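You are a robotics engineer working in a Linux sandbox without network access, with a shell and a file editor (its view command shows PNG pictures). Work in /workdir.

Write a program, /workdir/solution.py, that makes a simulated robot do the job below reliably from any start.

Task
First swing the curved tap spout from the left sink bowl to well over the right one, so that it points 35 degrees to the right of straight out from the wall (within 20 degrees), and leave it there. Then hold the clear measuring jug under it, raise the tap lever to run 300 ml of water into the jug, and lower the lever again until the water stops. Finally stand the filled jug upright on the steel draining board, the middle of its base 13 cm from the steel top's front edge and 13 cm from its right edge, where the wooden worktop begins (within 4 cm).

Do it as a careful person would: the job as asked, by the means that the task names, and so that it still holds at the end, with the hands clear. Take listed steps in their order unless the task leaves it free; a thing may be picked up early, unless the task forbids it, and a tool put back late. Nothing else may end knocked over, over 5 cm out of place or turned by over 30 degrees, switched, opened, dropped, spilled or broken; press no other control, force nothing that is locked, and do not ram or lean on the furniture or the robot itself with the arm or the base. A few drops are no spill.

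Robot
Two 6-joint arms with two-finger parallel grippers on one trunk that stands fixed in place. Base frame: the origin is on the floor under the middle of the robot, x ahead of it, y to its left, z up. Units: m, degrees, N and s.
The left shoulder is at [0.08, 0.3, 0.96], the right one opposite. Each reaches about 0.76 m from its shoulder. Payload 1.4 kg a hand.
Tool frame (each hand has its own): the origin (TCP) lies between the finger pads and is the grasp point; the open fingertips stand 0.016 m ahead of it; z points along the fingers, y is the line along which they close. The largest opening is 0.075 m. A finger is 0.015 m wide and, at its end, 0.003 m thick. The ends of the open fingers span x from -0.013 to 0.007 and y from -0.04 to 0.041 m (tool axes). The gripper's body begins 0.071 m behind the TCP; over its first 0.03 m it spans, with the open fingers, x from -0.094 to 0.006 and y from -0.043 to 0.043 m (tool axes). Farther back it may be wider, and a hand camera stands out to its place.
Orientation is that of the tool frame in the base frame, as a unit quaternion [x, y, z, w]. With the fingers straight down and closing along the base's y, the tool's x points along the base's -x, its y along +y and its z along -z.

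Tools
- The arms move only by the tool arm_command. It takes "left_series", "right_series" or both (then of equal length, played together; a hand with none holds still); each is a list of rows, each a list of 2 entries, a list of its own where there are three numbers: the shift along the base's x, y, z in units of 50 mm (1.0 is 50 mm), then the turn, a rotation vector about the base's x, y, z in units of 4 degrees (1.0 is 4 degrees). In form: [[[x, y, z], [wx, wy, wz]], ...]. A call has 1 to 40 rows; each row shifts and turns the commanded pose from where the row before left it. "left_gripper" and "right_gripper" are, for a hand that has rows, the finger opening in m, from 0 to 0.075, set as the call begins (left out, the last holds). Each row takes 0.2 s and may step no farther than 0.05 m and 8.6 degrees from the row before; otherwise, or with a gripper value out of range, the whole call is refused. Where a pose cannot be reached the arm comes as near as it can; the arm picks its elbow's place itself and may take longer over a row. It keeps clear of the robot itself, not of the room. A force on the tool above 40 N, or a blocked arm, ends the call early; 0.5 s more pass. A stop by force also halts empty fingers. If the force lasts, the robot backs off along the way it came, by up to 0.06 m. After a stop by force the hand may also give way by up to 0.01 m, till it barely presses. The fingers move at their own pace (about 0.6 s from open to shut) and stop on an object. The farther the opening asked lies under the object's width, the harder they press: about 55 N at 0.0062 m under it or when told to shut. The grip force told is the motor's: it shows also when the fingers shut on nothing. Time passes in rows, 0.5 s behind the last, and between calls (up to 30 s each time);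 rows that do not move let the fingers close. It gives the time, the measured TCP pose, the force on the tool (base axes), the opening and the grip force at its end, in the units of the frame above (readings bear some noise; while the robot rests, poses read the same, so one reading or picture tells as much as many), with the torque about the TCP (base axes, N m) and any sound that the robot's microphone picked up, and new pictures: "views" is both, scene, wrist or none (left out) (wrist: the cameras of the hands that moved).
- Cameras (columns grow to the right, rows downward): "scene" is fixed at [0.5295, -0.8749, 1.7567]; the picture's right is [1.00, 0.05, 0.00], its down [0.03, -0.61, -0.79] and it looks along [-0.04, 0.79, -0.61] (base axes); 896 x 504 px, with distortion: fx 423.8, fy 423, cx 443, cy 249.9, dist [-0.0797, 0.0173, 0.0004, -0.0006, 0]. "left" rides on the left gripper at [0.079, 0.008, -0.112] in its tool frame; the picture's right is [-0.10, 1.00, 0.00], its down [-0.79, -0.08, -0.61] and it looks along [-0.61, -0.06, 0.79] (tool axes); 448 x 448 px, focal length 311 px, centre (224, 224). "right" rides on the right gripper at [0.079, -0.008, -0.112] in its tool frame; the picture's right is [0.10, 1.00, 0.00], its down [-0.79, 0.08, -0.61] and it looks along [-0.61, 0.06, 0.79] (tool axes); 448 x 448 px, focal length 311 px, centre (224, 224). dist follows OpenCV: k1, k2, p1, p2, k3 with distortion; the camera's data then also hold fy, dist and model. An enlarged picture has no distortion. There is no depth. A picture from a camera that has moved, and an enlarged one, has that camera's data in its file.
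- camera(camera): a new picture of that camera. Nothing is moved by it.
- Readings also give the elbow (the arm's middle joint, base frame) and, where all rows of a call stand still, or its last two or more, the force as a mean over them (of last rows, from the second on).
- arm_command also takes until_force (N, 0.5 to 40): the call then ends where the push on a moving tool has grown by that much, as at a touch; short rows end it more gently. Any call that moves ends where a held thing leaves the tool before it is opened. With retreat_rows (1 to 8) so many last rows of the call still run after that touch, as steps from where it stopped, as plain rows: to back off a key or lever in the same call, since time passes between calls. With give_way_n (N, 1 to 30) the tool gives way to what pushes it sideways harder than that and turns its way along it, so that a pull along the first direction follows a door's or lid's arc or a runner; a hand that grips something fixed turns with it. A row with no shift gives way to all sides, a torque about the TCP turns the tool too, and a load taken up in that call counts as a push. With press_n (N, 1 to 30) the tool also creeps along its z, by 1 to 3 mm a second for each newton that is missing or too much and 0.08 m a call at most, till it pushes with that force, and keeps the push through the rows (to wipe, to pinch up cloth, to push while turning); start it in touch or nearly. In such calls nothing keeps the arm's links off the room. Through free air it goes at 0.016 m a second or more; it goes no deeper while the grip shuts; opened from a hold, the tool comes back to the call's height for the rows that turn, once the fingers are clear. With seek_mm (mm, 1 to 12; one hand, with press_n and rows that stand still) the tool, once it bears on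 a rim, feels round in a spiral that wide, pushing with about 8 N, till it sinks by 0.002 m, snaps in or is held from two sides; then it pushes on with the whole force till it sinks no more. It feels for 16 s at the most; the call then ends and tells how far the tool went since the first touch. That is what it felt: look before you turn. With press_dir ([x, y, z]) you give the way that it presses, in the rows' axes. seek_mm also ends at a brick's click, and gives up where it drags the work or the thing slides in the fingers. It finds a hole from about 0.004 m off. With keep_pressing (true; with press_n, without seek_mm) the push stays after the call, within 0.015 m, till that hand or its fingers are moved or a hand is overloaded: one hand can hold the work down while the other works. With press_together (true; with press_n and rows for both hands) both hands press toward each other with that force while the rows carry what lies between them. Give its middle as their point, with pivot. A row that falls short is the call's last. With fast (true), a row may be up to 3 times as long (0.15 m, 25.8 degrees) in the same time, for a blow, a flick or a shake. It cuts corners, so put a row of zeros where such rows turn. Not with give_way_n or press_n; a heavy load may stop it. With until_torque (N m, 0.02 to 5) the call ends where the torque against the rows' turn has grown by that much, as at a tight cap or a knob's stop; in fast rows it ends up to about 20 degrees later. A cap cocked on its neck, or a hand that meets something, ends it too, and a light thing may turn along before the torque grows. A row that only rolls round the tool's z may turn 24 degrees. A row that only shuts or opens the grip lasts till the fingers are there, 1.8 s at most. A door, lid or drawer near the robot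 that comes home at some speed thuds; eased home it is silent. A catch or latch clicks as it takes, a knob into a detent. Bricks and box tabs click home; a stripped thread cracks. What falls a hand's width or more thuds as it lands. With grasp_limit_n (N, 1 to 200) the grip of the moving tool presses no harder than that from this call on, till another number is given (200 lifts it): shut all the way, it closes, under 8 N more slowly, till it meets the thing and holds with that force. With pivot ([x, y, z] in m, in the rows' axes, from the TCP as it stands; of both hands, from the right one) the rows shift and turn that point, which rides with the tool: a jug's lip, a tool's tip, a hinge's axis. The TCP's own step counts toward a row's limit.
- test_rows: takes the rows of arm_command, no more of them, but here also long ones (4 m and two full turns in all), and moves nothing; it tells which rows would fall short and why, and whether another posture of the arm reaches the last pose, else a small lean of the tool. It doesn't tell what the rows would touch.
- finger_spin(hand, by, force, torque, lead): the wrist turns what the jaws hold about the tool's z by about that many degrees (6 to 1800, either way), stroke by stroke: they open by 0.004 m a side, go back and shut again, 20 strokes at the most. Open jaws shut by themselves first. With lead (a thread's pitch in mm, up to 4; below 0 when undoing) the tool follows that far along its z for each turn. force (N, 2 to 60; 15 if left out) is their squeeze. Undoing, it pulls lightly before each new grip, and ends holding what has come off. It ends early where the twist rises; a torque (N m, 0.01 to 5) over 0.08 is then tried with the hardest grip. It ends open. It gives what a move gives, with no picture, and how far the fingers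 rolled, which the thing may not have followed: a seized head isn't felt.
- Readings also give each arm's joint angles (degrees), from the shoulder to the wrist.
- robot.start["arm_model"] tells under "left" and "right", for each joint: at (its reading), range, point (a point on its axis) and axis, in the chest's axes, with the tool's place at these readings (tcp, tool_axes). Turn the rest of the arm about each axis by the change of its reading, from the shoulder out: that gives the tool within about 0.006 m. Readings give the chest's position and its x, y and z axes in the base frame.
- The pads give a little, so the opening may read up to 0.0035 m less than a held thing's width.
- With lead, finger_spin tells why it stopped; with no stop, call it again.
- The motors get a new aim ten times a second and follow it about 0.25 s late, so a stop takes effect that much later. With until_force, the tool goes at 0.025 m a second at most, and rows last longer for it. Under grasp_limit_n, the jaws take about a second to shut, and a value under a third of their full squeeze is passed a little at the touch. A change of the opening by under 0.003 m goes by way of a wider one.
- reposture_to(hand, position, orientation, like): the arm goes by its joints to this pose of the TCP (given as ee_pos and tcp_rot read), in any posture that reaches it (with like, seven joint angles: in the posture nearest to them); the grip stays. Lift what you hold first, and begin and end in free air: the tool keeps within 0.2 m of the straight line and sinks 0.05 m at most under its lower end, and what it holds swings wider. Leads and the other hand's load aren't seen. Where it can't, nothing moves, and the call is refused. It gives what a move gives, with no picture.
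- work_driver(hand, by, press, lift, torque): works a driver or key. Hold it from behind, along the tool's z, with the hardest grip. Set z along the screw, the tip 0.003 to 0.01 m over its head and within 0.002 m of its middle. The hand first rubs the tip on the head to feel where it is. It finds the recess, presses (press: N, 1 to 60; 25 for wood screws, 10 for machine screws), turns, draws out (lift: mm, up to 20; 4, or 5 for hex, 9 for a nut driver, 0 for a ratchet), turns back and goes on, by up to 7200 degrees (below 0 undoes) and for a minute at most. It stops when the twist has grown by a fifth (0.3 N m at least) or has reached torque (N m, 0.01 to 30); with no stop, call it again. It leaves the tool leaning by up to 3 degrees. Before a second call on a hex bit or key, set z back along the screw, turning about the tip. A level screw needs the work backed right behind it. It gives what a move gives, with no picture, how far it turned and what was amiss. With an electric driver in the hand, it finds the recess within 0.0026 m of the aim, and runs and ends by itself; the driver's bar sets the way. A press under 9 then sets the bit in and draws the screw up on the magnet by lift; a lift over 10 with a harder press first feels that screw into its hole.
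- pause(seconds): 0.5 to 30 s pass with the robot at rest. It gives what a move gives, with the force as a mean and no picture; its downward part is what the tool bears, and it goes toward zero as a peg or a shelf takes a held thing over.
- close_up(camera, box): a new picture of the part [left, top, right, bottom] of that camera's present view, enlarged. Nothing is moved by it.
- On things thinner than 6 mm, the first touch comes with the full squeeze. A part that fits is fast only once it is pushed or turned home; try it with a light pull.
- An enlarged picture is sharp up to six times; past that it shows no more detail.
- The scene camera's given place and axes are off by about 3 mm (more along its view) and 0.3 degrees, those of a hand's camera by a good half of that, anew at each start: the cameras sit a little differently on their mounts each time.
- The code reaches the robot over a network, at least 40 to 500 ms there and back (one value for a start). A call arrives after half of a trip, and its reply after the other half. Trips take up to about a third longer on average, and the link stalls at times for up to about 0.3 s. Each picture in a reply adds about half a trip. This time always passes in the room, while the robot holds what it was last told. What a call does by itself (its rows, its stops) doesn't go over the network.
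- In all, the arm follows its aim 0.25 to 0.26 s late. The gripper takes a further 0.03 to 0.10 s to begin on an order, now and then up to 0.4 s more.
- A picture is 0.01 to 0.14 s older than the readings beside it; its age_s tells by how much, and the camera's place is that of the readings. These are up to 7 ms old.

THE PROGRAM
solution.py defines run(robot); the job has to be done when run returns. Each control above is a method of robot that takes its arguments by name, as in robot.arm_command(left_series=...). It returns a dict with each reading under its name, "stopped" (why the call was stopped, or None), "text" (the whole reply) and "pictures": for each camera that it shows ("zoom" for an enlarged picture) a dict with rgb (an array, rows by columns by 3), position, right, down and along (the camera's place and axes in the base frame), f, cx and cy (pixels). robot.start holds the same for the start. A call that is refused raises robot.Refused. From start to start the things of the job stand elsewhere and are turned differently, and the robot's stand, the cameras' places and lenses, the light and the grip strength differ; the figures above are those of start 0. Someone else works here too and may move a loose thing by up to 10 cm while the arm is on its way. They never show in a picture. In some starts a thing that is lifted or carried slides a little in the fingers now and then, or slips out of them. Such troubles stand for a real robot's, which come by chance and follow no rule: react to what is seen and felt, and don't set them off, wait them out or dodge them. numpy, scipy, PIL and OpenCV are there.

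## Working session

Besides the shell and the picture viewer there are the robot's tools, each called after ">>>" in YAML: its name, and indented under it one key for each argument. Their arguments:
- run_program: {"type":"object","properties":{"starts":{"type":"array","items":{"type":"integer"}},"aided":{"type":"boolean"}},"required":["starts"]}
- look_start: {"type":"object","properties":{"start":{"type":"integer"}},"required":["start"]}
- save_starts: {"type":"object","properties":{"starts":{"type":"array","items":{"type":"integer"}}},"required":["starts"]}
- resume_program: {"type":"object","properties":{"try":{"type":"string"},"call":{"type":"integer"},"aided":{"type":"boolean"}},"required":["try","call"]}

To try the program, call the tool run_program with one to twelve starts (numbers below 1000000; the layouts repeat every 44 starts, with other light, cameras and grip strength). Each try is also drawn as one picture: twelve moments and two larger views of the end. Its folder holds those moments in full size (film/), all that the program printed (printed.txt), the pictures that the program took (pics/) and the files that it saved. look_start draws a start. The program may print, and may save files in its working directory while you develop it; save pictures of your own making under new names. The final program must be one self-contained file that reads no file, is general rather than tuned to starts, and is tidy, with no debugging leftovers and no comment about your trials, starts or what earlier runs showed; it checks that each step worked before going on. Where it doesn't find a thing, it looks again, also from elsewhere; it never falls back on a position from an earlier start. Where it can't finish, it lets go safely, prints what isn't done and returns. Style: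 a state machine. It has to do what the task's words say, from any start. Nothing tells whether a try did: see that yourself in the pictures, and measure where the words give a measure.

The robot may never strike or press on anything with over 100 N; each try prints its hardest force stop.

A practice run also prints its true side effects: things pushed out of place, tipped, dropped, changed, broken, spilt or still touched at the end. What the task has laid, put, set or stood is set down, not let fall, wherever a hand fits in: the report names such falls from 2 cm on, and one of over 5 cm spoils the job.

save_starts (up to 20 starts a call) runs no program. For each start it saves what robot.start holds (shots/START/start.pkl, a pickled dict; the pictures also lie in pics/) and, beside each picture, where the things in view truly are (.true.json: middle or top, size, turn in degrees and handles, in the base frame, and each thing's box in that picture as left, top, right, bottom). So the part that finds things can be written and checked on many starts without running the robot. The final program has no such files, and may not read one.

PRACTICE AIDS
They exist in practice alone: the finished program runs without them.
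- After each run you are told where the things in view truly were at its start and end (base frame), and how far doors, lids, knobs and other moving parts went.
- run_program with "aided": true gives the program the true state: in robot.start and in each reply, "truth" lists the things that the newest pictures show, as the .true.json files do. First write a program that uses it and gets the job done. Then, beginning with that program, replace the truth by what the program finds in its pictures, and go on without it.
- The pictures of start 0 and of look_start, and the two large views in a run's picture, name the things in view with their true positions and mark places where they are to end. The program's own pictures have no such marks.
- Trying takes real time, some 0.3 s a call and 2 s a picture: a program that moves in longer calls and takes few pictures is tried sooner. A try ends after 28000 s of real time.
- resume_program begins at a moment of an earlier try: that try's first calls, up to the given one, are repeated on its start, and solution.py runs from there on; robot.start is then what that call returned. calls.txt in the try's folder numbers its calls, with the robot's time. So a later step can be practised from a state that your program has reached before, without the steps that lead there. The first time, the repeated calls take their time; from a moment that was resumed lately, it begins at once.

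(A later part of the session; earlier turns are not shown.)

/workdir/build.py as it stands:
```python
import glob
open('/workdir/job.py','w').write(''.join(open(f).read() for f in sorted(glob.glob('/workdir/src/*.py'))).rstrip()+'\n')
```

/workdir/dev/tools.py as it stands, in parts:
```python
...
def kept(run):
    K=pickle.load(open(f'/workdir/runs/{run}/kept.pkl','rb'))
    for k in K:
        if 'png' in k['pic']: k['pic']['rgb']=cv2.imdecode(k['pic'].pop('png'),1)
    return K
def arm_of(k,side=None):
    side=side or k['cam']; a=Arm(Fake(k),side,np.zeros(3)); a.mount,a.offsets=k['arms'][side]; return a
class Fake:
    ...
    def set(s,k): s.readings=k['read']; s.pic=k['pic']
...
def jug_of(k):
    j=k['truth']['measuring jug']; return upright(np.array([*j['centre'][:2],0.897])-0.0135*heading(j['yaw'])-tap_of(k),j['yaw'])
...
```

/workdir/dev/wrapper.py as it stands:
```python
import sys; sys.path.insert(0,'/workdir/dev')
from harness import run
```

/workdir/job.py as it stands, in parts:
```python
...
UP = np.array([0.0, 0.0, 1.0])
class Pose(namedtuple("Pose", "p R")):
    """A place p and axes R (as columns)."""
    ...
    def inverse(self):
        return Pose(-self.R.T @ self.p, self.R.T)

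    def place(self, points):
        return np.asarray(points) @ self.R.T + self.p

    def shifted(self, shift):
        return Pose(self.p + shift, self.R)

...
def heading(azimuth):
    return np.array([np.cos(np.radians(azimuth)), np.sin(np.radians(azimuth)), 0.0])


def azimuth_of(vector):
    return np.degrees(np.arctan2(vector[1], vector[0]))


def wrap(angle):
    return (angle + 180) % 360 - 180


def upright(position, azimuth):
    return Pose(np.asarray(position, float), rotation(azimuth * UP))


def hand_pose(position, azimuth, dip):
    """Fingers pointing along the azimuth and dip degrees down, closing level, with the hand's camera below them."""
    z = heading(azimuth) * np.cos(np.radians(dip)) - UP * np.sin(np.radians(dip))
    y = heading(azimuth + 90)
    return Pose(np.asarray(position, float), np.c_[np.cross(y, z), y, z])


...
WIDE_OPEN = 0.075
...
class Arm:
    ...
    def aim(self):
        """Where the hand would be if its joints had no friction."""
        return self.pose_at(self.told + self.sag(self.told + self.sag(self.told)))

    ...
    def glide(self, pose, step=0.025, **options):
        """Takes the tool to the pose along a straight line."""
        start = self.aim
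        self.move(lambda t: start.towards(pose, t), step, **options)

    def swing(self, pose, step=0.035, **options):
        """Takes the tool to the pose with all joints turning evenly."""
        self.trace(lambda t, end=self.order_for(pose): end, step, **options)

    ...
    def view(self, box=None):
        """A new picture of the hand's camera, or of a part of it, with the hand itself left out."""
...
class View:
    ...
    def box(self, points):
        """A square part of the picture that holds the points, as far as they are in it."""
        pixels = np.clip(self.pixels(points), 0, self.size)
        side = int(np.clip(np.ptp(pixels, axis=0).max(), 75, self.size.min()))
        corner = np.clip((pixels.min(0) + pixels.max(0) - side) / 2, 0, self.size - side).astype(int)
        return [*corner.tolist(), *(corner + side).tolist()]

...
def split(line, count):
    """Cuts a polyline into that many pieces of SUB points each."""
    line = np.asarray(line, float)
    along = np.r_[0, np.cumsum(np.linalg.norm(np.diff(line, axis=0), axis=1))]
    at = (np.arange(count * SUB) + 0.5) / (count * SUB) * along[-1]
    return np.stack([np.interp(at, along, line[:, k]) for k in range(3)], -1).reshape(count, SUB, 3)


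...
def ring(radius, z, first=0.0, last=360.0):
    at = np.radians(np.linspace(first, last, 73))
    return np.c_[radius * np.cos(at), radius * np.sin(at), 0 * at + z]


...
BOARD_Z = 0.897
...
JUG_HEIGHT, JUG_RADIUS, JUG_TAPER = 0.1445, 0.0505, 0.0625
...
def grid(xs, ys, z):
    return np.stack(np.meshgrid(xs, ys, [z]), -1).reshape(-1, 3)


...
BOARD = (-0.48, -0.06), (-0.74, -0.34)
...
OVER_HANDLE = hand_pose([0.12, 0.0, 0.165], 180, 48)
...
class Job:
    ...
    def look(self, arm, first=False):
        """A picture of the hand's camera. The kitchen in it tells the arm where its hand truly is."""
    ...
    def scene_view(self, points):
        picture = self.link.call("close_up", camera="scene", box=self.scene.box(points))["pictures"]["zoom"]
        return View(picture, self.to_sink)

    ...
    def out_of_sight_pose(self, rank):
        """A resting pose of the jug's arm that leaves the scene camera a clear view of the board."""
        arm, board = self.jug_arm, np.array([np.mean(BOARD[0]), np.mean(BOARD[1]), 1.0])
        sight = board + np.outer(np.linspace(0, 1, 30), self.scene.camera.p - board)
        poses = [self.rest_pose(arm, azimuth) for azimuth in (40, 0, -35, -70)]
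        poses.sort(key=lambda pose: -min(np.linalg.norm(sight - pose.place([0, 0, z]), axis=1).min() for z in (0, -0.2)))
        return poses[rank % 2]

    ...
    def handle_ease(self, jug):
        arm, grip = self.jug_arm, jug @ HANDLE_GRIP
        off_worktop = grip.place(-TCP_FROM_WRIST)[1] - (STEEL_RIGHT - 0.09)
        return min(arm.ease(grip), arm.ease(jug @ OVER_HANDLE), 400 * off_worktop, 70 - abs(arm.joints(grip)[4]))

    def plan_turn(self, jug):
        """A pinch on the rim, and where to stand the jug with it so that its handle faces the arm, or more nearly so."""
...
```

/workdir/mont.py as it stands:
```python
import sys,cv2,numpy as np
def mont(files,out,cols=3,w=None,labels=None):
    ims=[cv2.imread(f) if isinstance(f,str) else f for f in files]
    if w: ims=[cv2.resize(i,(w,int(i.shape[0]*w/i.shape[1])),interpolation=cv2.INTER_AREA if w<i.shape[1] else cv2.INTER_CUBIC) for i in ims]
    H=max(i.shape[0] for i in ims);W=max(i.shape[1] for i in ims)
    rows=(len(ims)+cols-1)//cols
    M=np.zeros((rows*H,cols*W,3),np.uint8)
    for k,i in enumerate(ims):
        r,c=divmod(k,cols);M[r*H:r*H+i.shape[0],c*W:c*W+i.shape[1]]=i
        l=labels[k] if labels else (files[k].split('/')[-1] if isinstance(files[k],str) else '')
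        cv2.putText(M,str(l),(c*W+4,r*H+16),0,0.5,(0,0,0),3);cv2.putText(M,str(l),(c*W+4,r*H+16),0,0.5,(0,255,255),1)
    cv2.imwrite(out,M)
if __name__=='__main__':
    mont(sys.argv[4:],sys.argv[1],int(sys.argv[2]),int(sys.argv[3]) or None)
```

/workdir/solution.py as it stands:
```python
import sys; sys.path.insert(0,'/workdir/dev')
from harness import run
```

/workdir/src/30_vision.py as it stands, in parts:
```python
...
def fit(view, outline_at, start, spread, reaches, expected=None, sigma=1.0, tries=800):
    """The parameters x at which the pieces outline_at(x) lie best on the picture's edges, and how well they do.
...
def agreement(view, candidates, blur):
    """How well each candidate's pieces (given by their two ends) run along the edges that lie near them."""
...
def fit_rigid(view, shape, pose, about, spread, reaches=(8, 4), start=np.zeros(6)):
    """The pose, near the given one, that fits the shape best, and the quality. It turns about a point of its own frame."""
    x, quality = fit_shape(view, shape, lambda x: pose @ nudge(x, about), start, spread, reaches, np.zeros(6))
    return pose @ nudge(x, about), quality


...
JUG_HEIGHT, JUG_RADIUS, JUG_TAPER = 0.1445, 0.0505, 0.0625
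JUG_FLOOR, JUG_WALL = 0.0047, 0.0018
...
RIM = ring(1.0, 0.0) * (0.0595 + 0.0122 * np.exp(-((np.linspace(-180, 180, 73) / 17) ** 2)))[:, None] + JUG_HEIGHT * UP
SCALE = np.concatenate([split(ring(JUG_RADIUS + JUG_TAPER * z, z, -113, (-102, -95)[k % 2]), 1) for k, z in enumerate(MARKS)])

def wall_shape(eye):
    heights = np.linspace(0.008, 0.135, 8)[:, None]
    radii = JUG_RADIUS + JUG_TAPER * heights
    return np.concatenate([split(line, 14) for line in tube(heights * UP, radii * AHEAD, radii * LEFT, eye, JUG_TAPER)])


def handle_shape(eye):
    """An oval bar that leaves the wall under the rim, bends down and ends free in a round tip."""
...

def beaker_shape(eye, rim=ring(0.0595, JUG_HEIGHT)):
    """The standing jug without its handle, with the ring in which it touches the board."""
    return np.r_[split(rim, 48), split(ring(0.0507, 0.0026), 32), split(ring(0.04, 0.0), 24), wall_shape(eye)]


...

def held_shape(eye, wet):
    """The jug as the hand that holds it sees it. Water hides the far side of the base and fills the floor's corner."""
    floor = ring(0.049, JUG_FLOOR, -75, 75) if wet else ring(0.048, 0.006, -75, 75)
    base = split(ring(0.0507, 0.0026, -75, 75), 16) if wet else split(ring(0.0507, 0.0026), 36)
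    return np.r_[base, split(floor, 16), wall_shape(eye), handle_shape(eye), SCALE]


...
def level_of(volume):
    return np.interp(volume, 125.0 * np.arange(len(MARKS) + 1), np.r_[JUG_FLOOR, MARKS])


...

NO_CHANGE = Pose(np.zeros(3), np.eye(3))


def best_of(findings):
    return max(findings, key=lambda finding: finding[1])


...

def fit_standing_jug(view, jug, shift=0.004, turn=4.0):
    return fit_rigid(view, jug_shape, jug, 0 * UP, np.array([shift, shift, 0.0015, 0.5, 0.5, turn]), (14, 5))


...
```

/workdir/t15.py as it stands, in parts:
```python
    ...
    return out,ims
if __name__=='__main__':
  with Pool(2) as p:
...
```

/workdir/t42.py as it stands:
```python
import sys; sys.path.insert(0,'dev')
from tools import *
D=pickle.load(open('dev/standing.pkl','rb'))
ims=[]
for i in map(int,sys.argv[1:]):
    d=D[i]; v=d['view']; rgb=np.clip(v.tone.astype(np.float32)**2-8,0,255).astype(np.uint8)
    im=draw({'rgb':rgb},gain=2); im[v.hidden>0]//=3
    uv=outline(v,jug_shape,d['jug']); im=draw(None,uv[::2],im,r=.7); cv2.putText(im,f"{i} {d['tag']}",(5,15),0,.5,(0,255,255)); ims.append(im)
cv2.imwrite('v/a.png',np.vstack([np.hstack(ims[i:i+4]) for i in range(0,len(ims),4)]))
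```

```bash
cd /workdir && cat > dev/probe_jug.py <<'EOF'
import sys; sys.path.insert(0,'/workdir/dev')
import harness
from harness import *
class Probe(Job):
    def check_spout(self):
        self.spout=35; return self.probe
    def true(self):
        T=self.link.robot.truth; j=T['measuring jug']; o=np.array(T['tap spout']['pivot'])*[1,1,0]
        return upright(np.array([*j['centre'][:2],0.897])-0.0135*heading(j['yaw'])-o,j['yaw'])
    def see_jug(self,name):
        arm=self.jug_arm; v=self.look(arm); J=self.true()
        arm.view(v.box(J.place(np.r_[ring(0.06,-0.01),ring(0.11,0.04),ring(0.11,0.15)])))
    def inspect_jug(self,off=0):
        arm,spot=self.jug_arm,self.true().p
        bearing,distance=arm.bearing(spot),np.hypot(*(spot-arm.mount)[:2])
        above=(spot-min(0.14,distance-0.22)*heading(bearing+off))*[1,1,0]+1.13*UP
        arm.swing(hand_pose(above,bearing+off,55),grip=WIDE_OPEN); self.see_jug(0)
    def turn_jug(self):
        arm=self.jug_arm; J=self.true(); pinch,place,turn=self.plan_turn(J); P=J@pinch
        arm.swing(P.shifted(0.06*UP-0.05*heading(azimuth_of(P.R[:,2]))),grip=0.055); self.see_jug(0); arm.glide(arm.aim.shifted(.03*UP))
    def take_jug(self):
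        arm=self.jug_arm; J=self.true(); arm.swing(J@OVER_HANDLE,grip=WIDE_OPEN); self.see_jug(0)
    def seek_jug(self):
        self.jug_arm.swing(self.out_of_sight_pose(0),grip=WIDE_OPEN)
        self.scene_view(np.r_[grid(*BOARD,BOARD_Z),grid(*BOARD,BOARD_Z+JUG_HEIGHT)])
    def probe(self):
        self.seek_jug()
        for off in 0,-30,30: self.inspect_jug(off)
        self.inspect_jug(0)
        self.turn_jug()
        if self.handle_ease(self.true())>0: self.inspect_jug(0); self.take_jug()
def run(robot): harness.run(robot,Probe)
EOF
cp dev/probe_jug.py solution.py
```

```text
(no output)
```

>>> run_program:
  starts: [0,2,4,16,12,13,14,17,18,20]
  aided: true

```text
start 0: the program ran to its end; ended at 60 s after 23 calls; force stops 0; side effects: none; picture: runs/029_start0/film.png
truly, at the start (base frame, m): tap spout middle [0.753, 0.264, 1.173], turned to -45.0 degrees (shut 35.0, open -45.0); measuring jug middle [0.559, -0.337, 0.969], turned -93.0 degrees; steel draining board top [0.515, -0.27, 0.897], turned -90.0 degrees; power button middle [0.331, -0.463, 0.79], slid to -0.0 (shut 0.0, open 0.002); tumbler middle [0.52, -0.71, 0.946], turned -90.0 degrees
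truly, at the end (base frame, m): tap spout middle [0.753, 0.264, 1.173], turned to -45.0 degrees (shut 35.0, open -45.0); measuring jug middle [0.559, -0.337, 0.969], turned -93.0 degrees; steel draining board top [0.515, -0.27, 0.897], turned -90.0 degrees; sponge cloth middle [0.797, -0.171, 0.899]; tap lever middle [0.79, 0.287, 1.007], turned to 0.0 degrees (shut 0.0, open 32.0)
truly, parts that move: tap spout turns from 35 (shut) to -45 (open) degrees: -45 at the start, -45 to -45 on the way, -45 at the end; power button slides from 0 (shut) to 2 (open) mm: -0 at the start, -0 to -0 on the way, -0 at the end; tap lever turns from 0 (shut) to 32 (open) degrees: 0 at the start, 0 to 0 on the way, 0 at the end
Not done: running 300 ml into the jug (it holds 0 ml); standing the jug at its place on the board.

start 2: the program ran to its end; ended at 64 s after 29 calls; force stops 0; side effects: none; picture: runs/029_start2/film.png
truly, at the start (base frame, m): tap spout middle [0.753, 0.114, 1.173], turned to -45.0 degrees (shut 35.0, open -45.0); measuring jug middle [0.528, -0.5, 0.969], turned 136.0 degrees; steel draining board top [0.515, -0.42, 0.897], turned -90.0 degrees; power button middle [0.331, -0.614, 0.79], slid to -0.0 (shut 0.0, open 0.002)
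truly, at the end (base frame, m): tap spout middle [0.753, 0.114, 1.173], turned to -45.0 degrees (shut 35.0, open -45.0); measuring jug middle [0.528, -0.5, 0.969], turned 136.0 degrees; steel draining board top [0.515, -0.42, 0.897], turned -90.0 degrees; sponge cloth middle [0.797, -0.321, 0.899]; scouring sponge middle [0.857, -0.297, 0.924]; tap lever middle [0.79, 0.137, 1.007], turned to 0.0 degrees (shut 0.0, open 32.0)
truly, parts that move: tap spout turns from 35 (shut) to -45 (open) degrees: -45 at the start, -45 to -45 on the way, -45 at the end; power button slides from 0 (shut) to 2 (open) mm: -0 at the start, -0 to -0 on the way, -0 at the end; tap lever turns from 0 (shut) to 32 (open) degrees: 0 at the start, 0 to 0 on the way, 0 at the end
Not done: running 300 ml into the jug (it holds 0 ml); standing the jug at its place on the board.

start 4: the program ran to its end; ended at 81 s after 23 calls; force stops 0; side effects: none; picture: runs/029_start4/film.png
truly, at the start (base frame, m): tap spout middle [0.753, 0.114, 1.173], turned to -45.0 degrees (shut 35.0, open -45.0); measuring jug middle [0.41, -0.476, 0.969], turned -124.0 degrees; steel draining board top [0.515, -0.42, 0.897], turned -90.0 degrees; power button middle [0.331, -0.614, 0.79], slid to -0.0 (shut 0.0, open 0.002)
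truly, at the end (base frame, m): tap spout middle [0.753, 0.114, 1.173], turned to -45.0 degrees (shut 35.0, open -45.0); measuring jug middle [0.41, -0.476, 0.969], turned -124.0 degrees; steel draining board top [0.515, -0.42, 0.897], turned -90.0 degrees; tumbler middle [0.52, -0.86, 0.946], turned -90.0 degrees; tap lever middle [0.79, 0.137, 1.007], turned to 0.0 degrees (shut 0.0, open 32.0)
truly, parts that move: tap spout turns from 35 (shut) to -45 (open) degrees: -45 at the start, -45 to -45 on the way, -45 at the end; power button slides from 0 (shut) to 2 (open) mm: -0 at the start, -0 to -0 on the way, -0 at the end; tap lever turns from 0 (shut) to 32 (open) degrees: 0 at the start, 0 to 0 on the way, 0 at the end
Not done: running 300 ml into the jug (it holds 0 ml); standing the jug at its place on the board.

start 16: the program ran to its end; ended at 69 s after 23 calls; force stops 0; side effects: none; picture: runs/029_start16/film.png
truly, at the start (base frame, m): tap spout middle [0.753, 0.164, 1.173], turned to -45.0 degrees (shut 35.0, open -45.0); measuring jug middle [0.6, -0.46, 0.969], turned -8.0 degrees; steel draining board top [0.515, -0.37, 0.897], turned -90.0 degrees; power button middle [0.331, -0.564, 0.79], slid to -0.0 (shut 0.0, open 0.002)
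truly, at the end (base frame, m): tap spout middle [0.753, 0.164, 1.173], turned to -45.0 degrees (shut 35.0, open -45.0); measuring jug middle [0.6, -0.46, 0.969], turned -8.0 degrees; steel draining board top [0.515, -0.37, 0.897], turned -90.0 degrees; sponge cloth middle [0.797, -0.271, 0.899]; tumbler middle [0.52, -0.81, 0.946], turned -90.0 degrees; tap lever middle [0.79, 0.187, 1.007], turned to 0.0 degrees (shut 0.0, open 32.0); tap mixer knob middle [0.79, 0.193, 0.96], turned to 0.0 degrees (shut 0.0, open 60.0); scouring sponge middle [0.857, -0.247, 0.924]
truly, parts that move: tap spout turns from 35 (shut) to -45 (open) degrees: -45 at the start, -45 to -45 on the way, -45 at the end; power button slides from 0 (shut) to 2 (open) mm: -0 at the start, -0 to -0 on the way, -0 at the end; tap lever turns from 0 (shut) to 32 (open) degrees: 0 at the start, 0 to 0 on the way, 0 at the end; tap mixer knob turns from 0 (shut) to 60 (open) degrees: 0 at the start, 0 to 0 on the way, 0 at the end
Not done: running 300 ml into the jug (it holds 0 ml); standing the jug at its place on the board.

start 12: the program ran to its end; ended at 74 s after 23 calls; force stops 0; side effects: none; picture: runs/029_start12/film.png
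truly, at the start (base frame, m): tap spout middle [0.753, 0.364, 1.173], turned to -45.0 degrees (shut 35.0, open -45.0); measuring jug middle [0.378, -0.171, 0.971], turned 99.0 degrees; steel draining board top [0.515, -0.17, 0.897], turned -90.0 degrees; power button middle [0.331, -0.363, 0.79], slid to -0.0 (shut 0.0, open 0.002); tumbler middle [0.52, -0.61, 0.946], turned -90.0 degrees; mug middle [0.48, -0.77, 0.947], turned 150.0 degrees
truly, at the end (base frame, m): tap spout middle [0.753, 0.364, 1.173], turned to -45.0 degrees (shut 35.0, open -45.0); measuring jug middle [0.378, -0.171, 0.971], turned 99.0 degrees; steel draining board top [0.515, -0.17, 0.897], turned -90.0 degrees; tap lever middle [0.79, 0.387, 1.007], turned to 0.0 degrees (shut 0.0, open 32.0)
truly, parts that move: tap spout turns from 35 (shut) to -45 (open) degrees: -45 at the start, -45 to -45 on the way, -45 at the end; power button slides from 0 (shut) to 2 (open) mm: -0 at the start, -0 to -0 on the way, -0 at the end; tap lever turns from 0 (shut) to 32 (open) degrees: 0 at the start, 0 to 0 on the way, 0 at the end
Not done: running 300 ml into the jug (it holds 0 ml); standing the jug at its place on the board.

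start 13: the program ran to its end; ended at 58 s after 23 calls; force stops 0; side effects: none; picture: runs/029_start13/film.png
truly, at the start (base frame, m): tap spout middle [0.753, 0.164, 1.173], turned to -45.0 degrees (shut 35.0, open -45.0); measuring jug middle [0.476, -0.41, 0.969], turned 67.0 degrees; steel draining board top [0.515, -0.37, 0.897], turned -90.0 degrees; power button middle [0.331, -0.564, 0.79], slid to -0.0 (shut 0.0, open 0.002)
truly, at the end (base frame, m): tap spout middle [0.753, 0.164, 1.173], turned to -45.0 degrees (shut 35.0, open -45.0); measuring jug middle [0.51, -0.341, 0.969], turned 65.0 degrees; sponge cloth middle [0.797, -0.271, 0.899]
truly, parts that move: tap spout turns from 35 (shut) to -45 (open) degrees: -45 at the start, -45 to -45 on the way, -45 at the end; power button slides from 0 (shut) to 2 (open) mm: -0 at the start, -0 to -0 on the way, -0 at the end
Not done: running 300 ml into the jug (it holds 0 ml); standing the jug at its place on the board.

start 14: the program ran to its end; ended at 67 s after 29 calls; force stops 0; side effects: none; picture: runs/029_start14/film.png
truly, at the start (base frame, m): tap spout middle [0.753, 0.164, 1.173], turned to -45.0 degrees (shut 35.0, open -45.0); measuring jug middle [0.579, -0.37, 0.969], turned 144.0 degrees; steel draining board top [0.515, -0.37, 0.897], turned -90.0 degrees; power button middle [0.331, -0.564, 0.79], slid to -0.0 (shut 0.0, open 0.002)
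truly, at the end (base frame, m): tap spout middle [0.753, 0.164, 1.173], turned to -45.0 degrees (shut 35.0, open -45.0); measuring jug middle [0.579, -0.37, 0.969], turned 144.0 degrees; steel draining board top [0.515, -0.37, 0.897], turned -90.0 degrees; sponge cloth middle [0.797, -0.271, 0.899]; scouring sponge middle [0.857, -0.247, 0.924]; tap lever middle [0.79, 0.187, 1.007], turned to 0.0 degrees (shut 0.0, open 32.0)
truly, parts that move: tap spout turns from 35 (shut) to -45 (open) degrees: -45 at the start, -45 to -45 on the way, -45 at the end; power button slides from 0 (shut) to 2 (open) mm: -0 at the start, -0 to -0 on the way, -0 at the end; tap lever turns from 0 (shut) to 32 (open) degrees: 0 at the start, 0 to 0 on the way, 0 at the end
Not done: running 300 ml into the jug (it holds 0 ml); standing the jug at its place on the board.

start 17: the program ran to its end; ended at 65 s after 29 calls; force stops 0; side effects: none; picture: runs/029_start17/film.png
truly, at the start (base frame, m): tap spout middle [0.753, 0.164, 1.173], turned to -45.0 degrees (shut 35.0, open -45.0); measuring jug middle [0.545, -0.418, 0.969], turned 180.0 degrees; steel draining board top [0.515, -0.37, 0.897], turned -90.0 degrees; power button middle [0.331, -0.564, 0.79], slid to -0.0 (shut 0.0, open 0.002)
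truly, at the end (base frame, m): tap spout middle [0.753, 0.164, 1.173], turned to -45.0 degrees (shut 35.0, open -45.0); measuring jug middle [0.473, -0.435, 0.969], turned 179.0 degrees; steel draining board top [0.515, -0.37, 0.897], turned -90.0 degrees; tumbler middle [0.52, -0.81, 0.946], turned -90.0 degrees; tap lever middle [0.79, 0.187, 1.007], turned to 0.0 degrees (shut 0.0, open 32.0)
truly, parts that move: tap spout turns from 35 (shut) to -45 (open) degrees: -45 at the start, -45 to -45 on the way, -45 at the end; power button slides from 0 (shut) to 2 (open) mm: -0 at the start, -0 to -0 on the way, -0 at the end; tap lever turns from 0 (shut) to 32 (open) degrees: 0 at the start, 0 to 0 on the way, 0 at the end
Not done: running 300 ml into the jug (it holds 0 ml); standing the jug at its place on the board.

start 18: the program ran to its end; ended at 64 s after 29 calls; force stops 0; side effects: none; picture: runs/029_start18/film.png
truly, at the start (base frame, m): tap spout middle [0.753, 0.164, 1.173], turned to -45.0 degrees (shut 35.0, open -45.0); measuring jug middle [0.447, -0.399, 0.969], turned -169.0 degrees; steel draining board top [0.515, -0.37, 0.897], turned -90.0 degrees; power button middle [0.331, -0.564, 0.79], slid to -0.0 (shut 0.0, open 0.002)
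truly, at the end (base frame, m): tap spout middle [0.753, 0.164, 1.173], turned to -45.0 degrees (shut 35.0, open -45.0); measuring jug middle [0.447, -0.399, 0.969], turned -169.0 degrees; steel draining board top [0.515, -0.37, 0.897], turned -90.0 degrees; tap lever middle [0.79, 0.187, 1.007], turned to 0.0 degrees (shut 0.0, open 32.0)
truly, parts that move: tap spout turns from 35 (shut) to -45 (open) degrees: -45 at the start, -45 to -45 on the way, -45 at the end; power button slides from 0 (shut) to 2 (open) mm: -0 at the start, -0 to -0 on the way, -0 at the end; tap lever turns from 0 (shut) to 32 (open) degrees: 0 at the start, 0 to 0 on the way, 0 at the end
Not done: running 300 ml into the jug (it holds 0 ml); standing the jug at its place on the board.

start 20: the program ran to its end; ended at 77 s after 29 calls; force stops 0; side effects: none; picture: runs/029_start20/film.png
truly, at the start (base frame, m): tap spout middle [0.753, 0.164, 1.173], turned to -45.0 degrees (shut 35.0, open -45.0); measuring jug middle [0.505, -0.315, 0.969], turned -140.0 degrees; steel draining board top [0.515, -0.37, 0.897], turned -90.0 degrees; power button middle [0.331, -0.564, 0.79], slid to -0.0 (shut 0.0, open 0.002)
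truly, at the end (base frame, m): tap spout middle [0.753, 0.164, 1.173], turned to -45.0 degrees (shut 35.0, open -45.0); measuring jug middle [0.505, -0.315, 0.969], turned -140.0 degrees; steel draining board top [0.515, -0.37, 0.897], turned -90.0 degrees; sponge cloth middle [0.797, -0.271, 0.899]; tap lever middle [0.79, 0.187, 1.007], turned to 0.0 degrees (shut 0.0, open 32.0)
truly, parts that move: tap spout turns from 35 (shut) to -45 (open) degrees: -45 at the start, -45 to -45 on the way, -45 at the end; power button slides from 0 (shut) to 2 (open) mm: -0 at the start, -0 to -0 on the way, -0 at the end; tap lever turns from 0 (shut) to 32 (open) degrees: 0 at the start, 0 to 0 on the way, 0 at the end
Not done: running 300 ml into the jug (it holds 0 ml); standing the jug at its place on the board.
```

```bash
cd /workdir && cp dev/wrapper.py solution.py && cat > t40.py <<'EOF'
# dataset of standing-jug wrist views (whole + zoom) with kitchen-corrected cameras
import sys,re,os; sys.path.insert(0,'dev')
from tools import *
def one(run):
    out=[]
    K=kept(run)
    for i,k in enumerate(K):
        if 'see_jug' in k['tag'] and not k['zoom'] and 'measuring jug' in k['truth'] and i+1<len(K) and K[i+1]['zoom']:
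            z=K[i+1]; a=arm_of(z); zv=a.view([0]*4); a.link.set(k); v=a.view()
            out.append(dict(run=run,n=k['n'],tag=k['tag'].replace('probe/','').split('/')[0],view=v,zoom=zv,jug=jug_of(z),wet=k['volume'] or 0))
            v.tone=v.tone.astype(np.float16); zv.tone=zv.tone.astype(np.float16)
    return out
if __name__=='__main__':
    old=pickle.load(open('dev/zooms.pkl','rb')) if os.path.exists('dev/zooms.pkl') else []
    runs=[r for r in sorted(os.listdir('runs')) if r[:3] in sys.argv[1:] and os.path.exists(f'runs/{r}/kept.pkl') and r not in {d['run'] for d in old}]
    D=old+sum(Pool(2).map(one,runs),[]); pickle.dump(D,open('dev/zooms.pkl','wb')); print(len(D),[ (i,d['run'][9:],d['tag'][:2]) for i,d in enumerate(D)][len(old):],D[0]['zoom'].size)
EOF
python3 t40.py 029; sed -i "s/standing.pkl/zooms.pkl/; s/d\['view'\]/d['zoom']/; s/ims.append(im)/ims.append(cv2.resize(im,(448,448),interpolation=cv2.INTER_AREA))/" t42.py; python3 t42.py 0 4 26 27 33 34 39 44
```

```text
60 [(0, '0', 'in'), (1, '0', 'in'), (2, '0', 'in'), (3, '0', 'in'), (4, '0', 'tu'), (5, '12', 'in'), (6, '12', 'in'), (7, '12', 'in'), (8, '12', 'in'), (9, '12', 'tu'), (10, '13', 'in'), (11, '13', 'in'), (12, '13', 'in'), (13, '13', 'in'), (14, '13', 'tu'), (15, '14', 'in'), (16, '14', 'in'), (17, '14', 'in'), (18, '14', 'in'), (19, '14', 'tu'), (20, '14', 'in'), (21, '14', 'ta'), (22, '16', 'in'), (23, '16', 'in'), (24, '16', 'in'), (25, '16', 'in'), (26, '16', 'tu'), (27, '17', 'in'), (28, '17', 'in'), (29, '17', 'in'), (30, '17', 'in'), (31, '17', 'tu'), (32, '17', 'in'), (33, '17', 'ta'), (34, '18', 'in'), (35, '18', 'in'), (36, '18', 'in'), (37, '18', 'in'), (38, '18', 'tu'), (39, '18', 'in'), (40, '18', 'ta'), (41, '2', 'in'), (42, '2', 'in'), (43, '2', 'in'), (44, '2', 'in'), (45, '2',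 'tu'), (46, '2', 'in'), (47, '2', 'ta'), (48, '20', 'in'), (49, '20', 'in'), (50, '20', 'in'), (51, '20', 'in'), (52, '20', 'tu'), (53, '20', 'in'), (54, '20', 'ta'), (55, '4', 'in'), (56, '4', 'in'), (57, '4', 'in'), (58, '4', 'in'), (59, '4', 'tu')] [448 448]
```

View /workdir/v/a.png

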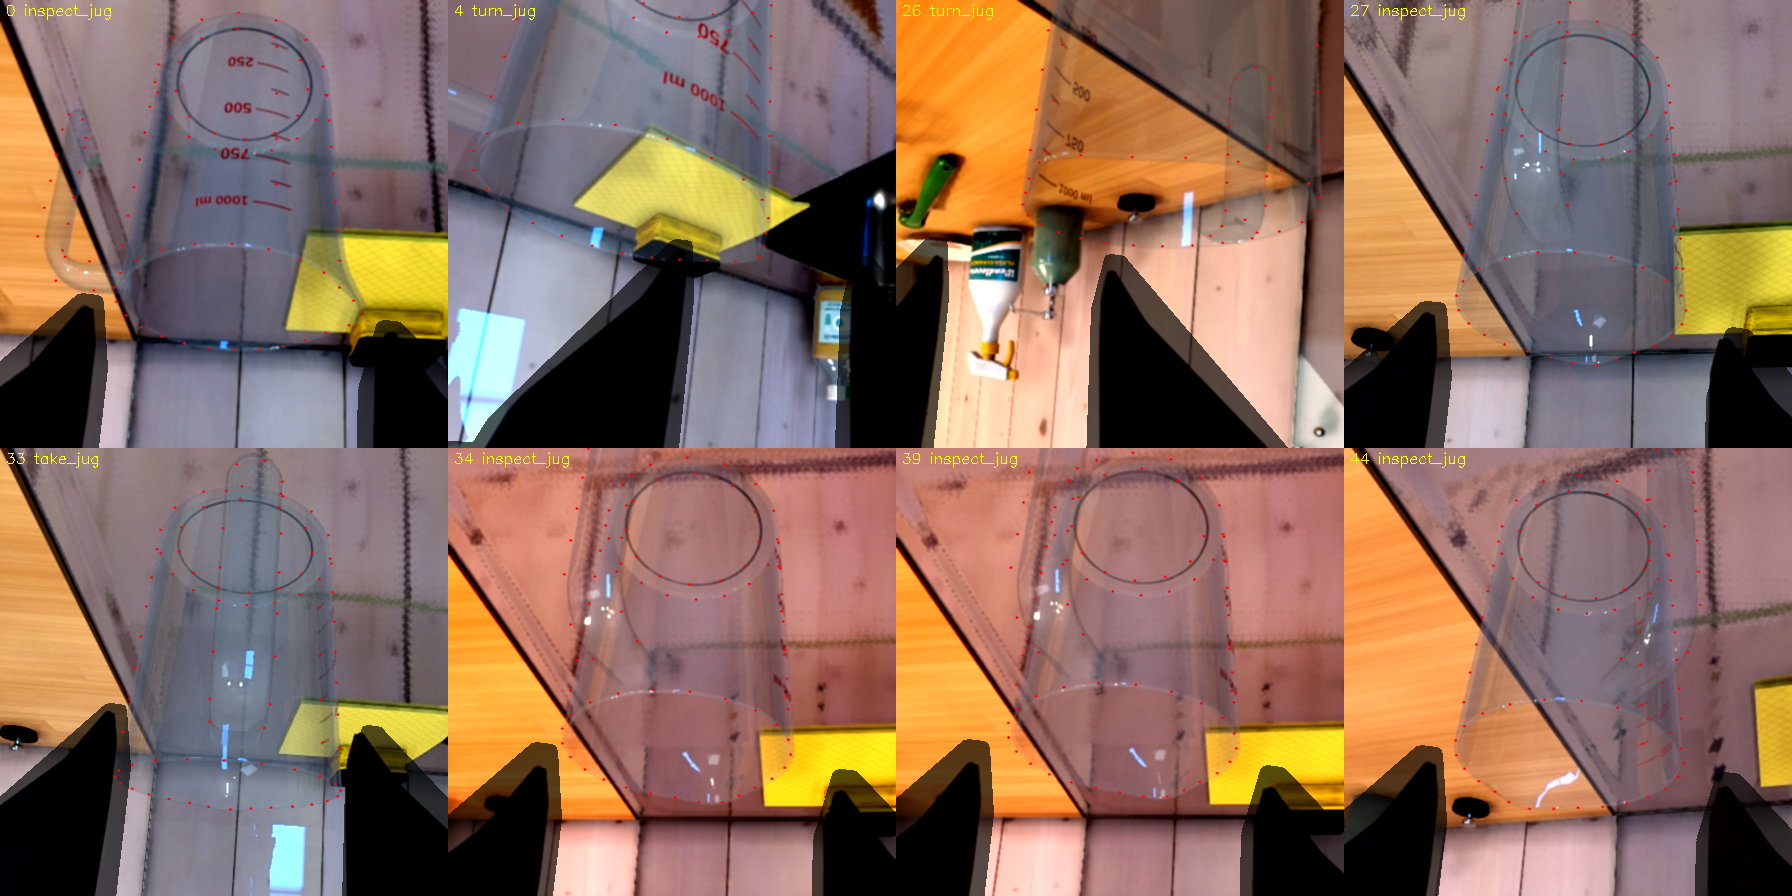

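```bash
cd /workdir && python3 - <<'EOF'
s=open('src/30_vision.py').read()
a=s.index('def fit_standing_jug')
s=s[:a]+'''def find_beaker(view, xs, ys, volume):
    """Where in that area the jug stands, whichever way it is turned, and the quality of the fit."""
    eye, places = view.camera.p, grid(np.arange(*xs, 0.005), np.arange(*ys, 0.005), BOARD_Z)
    outline = beaker_shape(eye - places.mean(0), volume)[::2, [0, -1]]
    score, found = agreement(view, outline + places[:, None, None], 0.003 * view.focal[0] / np.linalg.norm(eye - places.mean(0))), []
    for _ in range(3):
        place = places[np.argmax(score)]
        score[np.linalg.norm(places - place, axis=1) < 0.015] = -1
        found.append(fit_rigid(view, lambda eye: beaker_shape(eye, volume), upright(place, 0), 0 * UP, STANDING_PLAY, (14,)))
    return best_of(found)


def find_jug(view, beaker, volume):
    """The pose of the jug, which stands about where the beaker does, and the quality of the fit."""
    beaker, _ = fit_rigid(view, lambda eye: beaker_shape(eye, volume), beaker, 0 * UP, STANDING_PLAY, (20, 8))
    jugs = [beaker @ upright(0 * UP, azimuth) for azimuth in range(360)]
    turned = np.array([jug.place(np.r_[handle_shape(jug.inverse().place(view.camera.p)), LIP, SCALE][:, [0, -1]]) for jug in jugs])
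    score = agreement(view, turned, 2.0)
    peaks = np.argsort(-score * (score == maximum_filter1d(score, 15, mode="wrap")))[:4]
    return best_of(fit_rigid(view, lambda eye: jug_shape(eye, volume), jugs[peak], 0 * UP, STANDING_PLAY, (8, 4)) for peak in peaks)
'''
a=s.index('def beaker_shape'); b=s.index('def held_shape')
s=s[:a]+'''def beaker_shape(eye, volume, rim=ring(0.0595, JUG_HEIGHT)):
    """The standing jug without its handle: with the water's edge or, if empty, the ring in which it touches the board."""
    level, facing = level_of(volume), azimuth_of(eye)
    inside = ring(JUG_RADIUS - JUG_WALL + JUG_TAPER * level, level) if volume else ring(0.04, 0.0)
    base = ring(0.0507, 0.0026, facing - 90, facing + 90) if volume else ring(0.0507, 0.0026)
    return np.r_[split(rim, 48), split(base, 24), split(inside, 32), wall_shape(eye)]


def jug_shape(eye, volume):
    return np.r_[beaker_shape(eye, volume, RIM), handle_shape(eye), SCALE]


'''+s[b:]
s=s.replace("SCALE = np.concatenate","LIP = split(RIM[30:43], 8)\nSCALE = np.concatenate")
s=s.replace("NO_CHANGE = Pose(np.zeros(3), np.eye(3))\n","NO_CHANGE = Pose(np.zeros(3), np.eye(3))\nSTANDING_PLAY = np.array([0.004, 0.004, 0.0015, 0.5, 0.5, 2.0])\n")
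open('src/30_vision.py','w').write(s)
EOF
python3 build.py; cat > t41.py <<'EOF'
import sys; sys.path.insert(0,'dev')
from tools import *
D=pickle.load(open('dev/zooms.pkl','rb'))
def one(i):
    d=D[i]; v,z=d['view'],d['zoom']; v.tone=v.tone.astype(np.float32); z.tone=z.tone.astype(np.float32); J=d['jug']; x,y,_=J.p; t=time.time(); w=d['wet']
    r=.1
    b,qb=find_beaker(v,(x-r+.033,x+r+.033),(y-r-.021,y+r-.021),w); t1=time.time()-t
    j,q=find_jug(z,b,w); t=time.time()-t
    l,ql=fit_rigid(z,lambda e:jug_shape(e,w),J,0*UP,STANDING_PLAY,(20,8,4))
    out=heading(azimuth_of(J.p-v.camera.p)+(90,-90,60,-60)[i%4]); far=J.p+.14*out
    n,qn=find_beaker(v,(far[0]-.06,far[0]+.06),(far[1]-.06,far[1]+.06),w)
    o,qo=find_jug(z,J.shifted(.03*heading(i*77)),w)
    e=lambda j:(np.hypot(*(j.place(.07*UP)-J.p)[:2])*1000,wrap(azimuth_of(j.R[:,0])-azimuth_of(J.R[:,0])))
    return (*e(j),q,*e(l),ql,e(n)[0],qn,e(o)[0],qo,e(b)[0],qb,t1,t)
R=np.array(Pool(2).map(one,range(len(D))))
np.set_printoptions(precision=2); P=np.percentile
for tag in 'inspect_jug','turn_jug','take_jug':
  for wet in 0,1:
    m=np.array([d['tag']==tag and (d['wet']>0)==wet for d in D])
    if m.any(): r=R[m]; print(tag,'wet',wet,m.sum(),'pos',P(r[:,0],[50,90,100]),'yaw',P(abs(r[:,1]),[50,90,100]),'q',P(r[:,2],[0,10,50]),'qb',P(r[:,11],[0,10,50]),'bneg',P(r[r[:,6]>20,7],[50,90,100]),'offneg',P(np.r_[0,r[r[:,8]>12,9]],[50,100]),'t',r[:,12:].mean(0).round(1))
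for i,(d,r) in enumerate(zip(D,R)):
    if r[0]>8 or abs(r[1])>5 or r[10]>10: print(i,d['run'],d['n'],d['tag'],d['wet'],r[:12])
EOF
python3 t41.py
```

```text
inspect_jug wet 0 45 pos [1.76 4.4  7.03] yaw [0.61 1.98 3.65] q [0.12 0.17 0.21] qb [0.11 0.14 0.17] bneg [0.07 0.1  0.11] offneg [0.06 0.1 ] t [0.7 3.3]
turn_jug wet 0 10 pos [1.48 1.93 2.27] yaw [ 0.98 11.23 87.02] q [0.13 0.15 0.19] qb [0.08 0.11 0.15] bneg [0.09 0.12 0.12] offneg [0.06 0.11] t [0.6 2.9]
take_jug wet 0 5 pos [1.67 2.4  2.74] yaw [0.49 0.73 0.86] q [0.2  0.21 0.23] qb [0.14 0.15 0.18] bneg [0.07 0.08 0.08] offneg [0.07 0.08] t [0.6 3.2]
31 029_start17 21 turn_jug 0 [  1.58  87.02   0.15   1.65   1.42   0.22 144.47   0.12  30.58   0.05   1.76   0.2 ]
```

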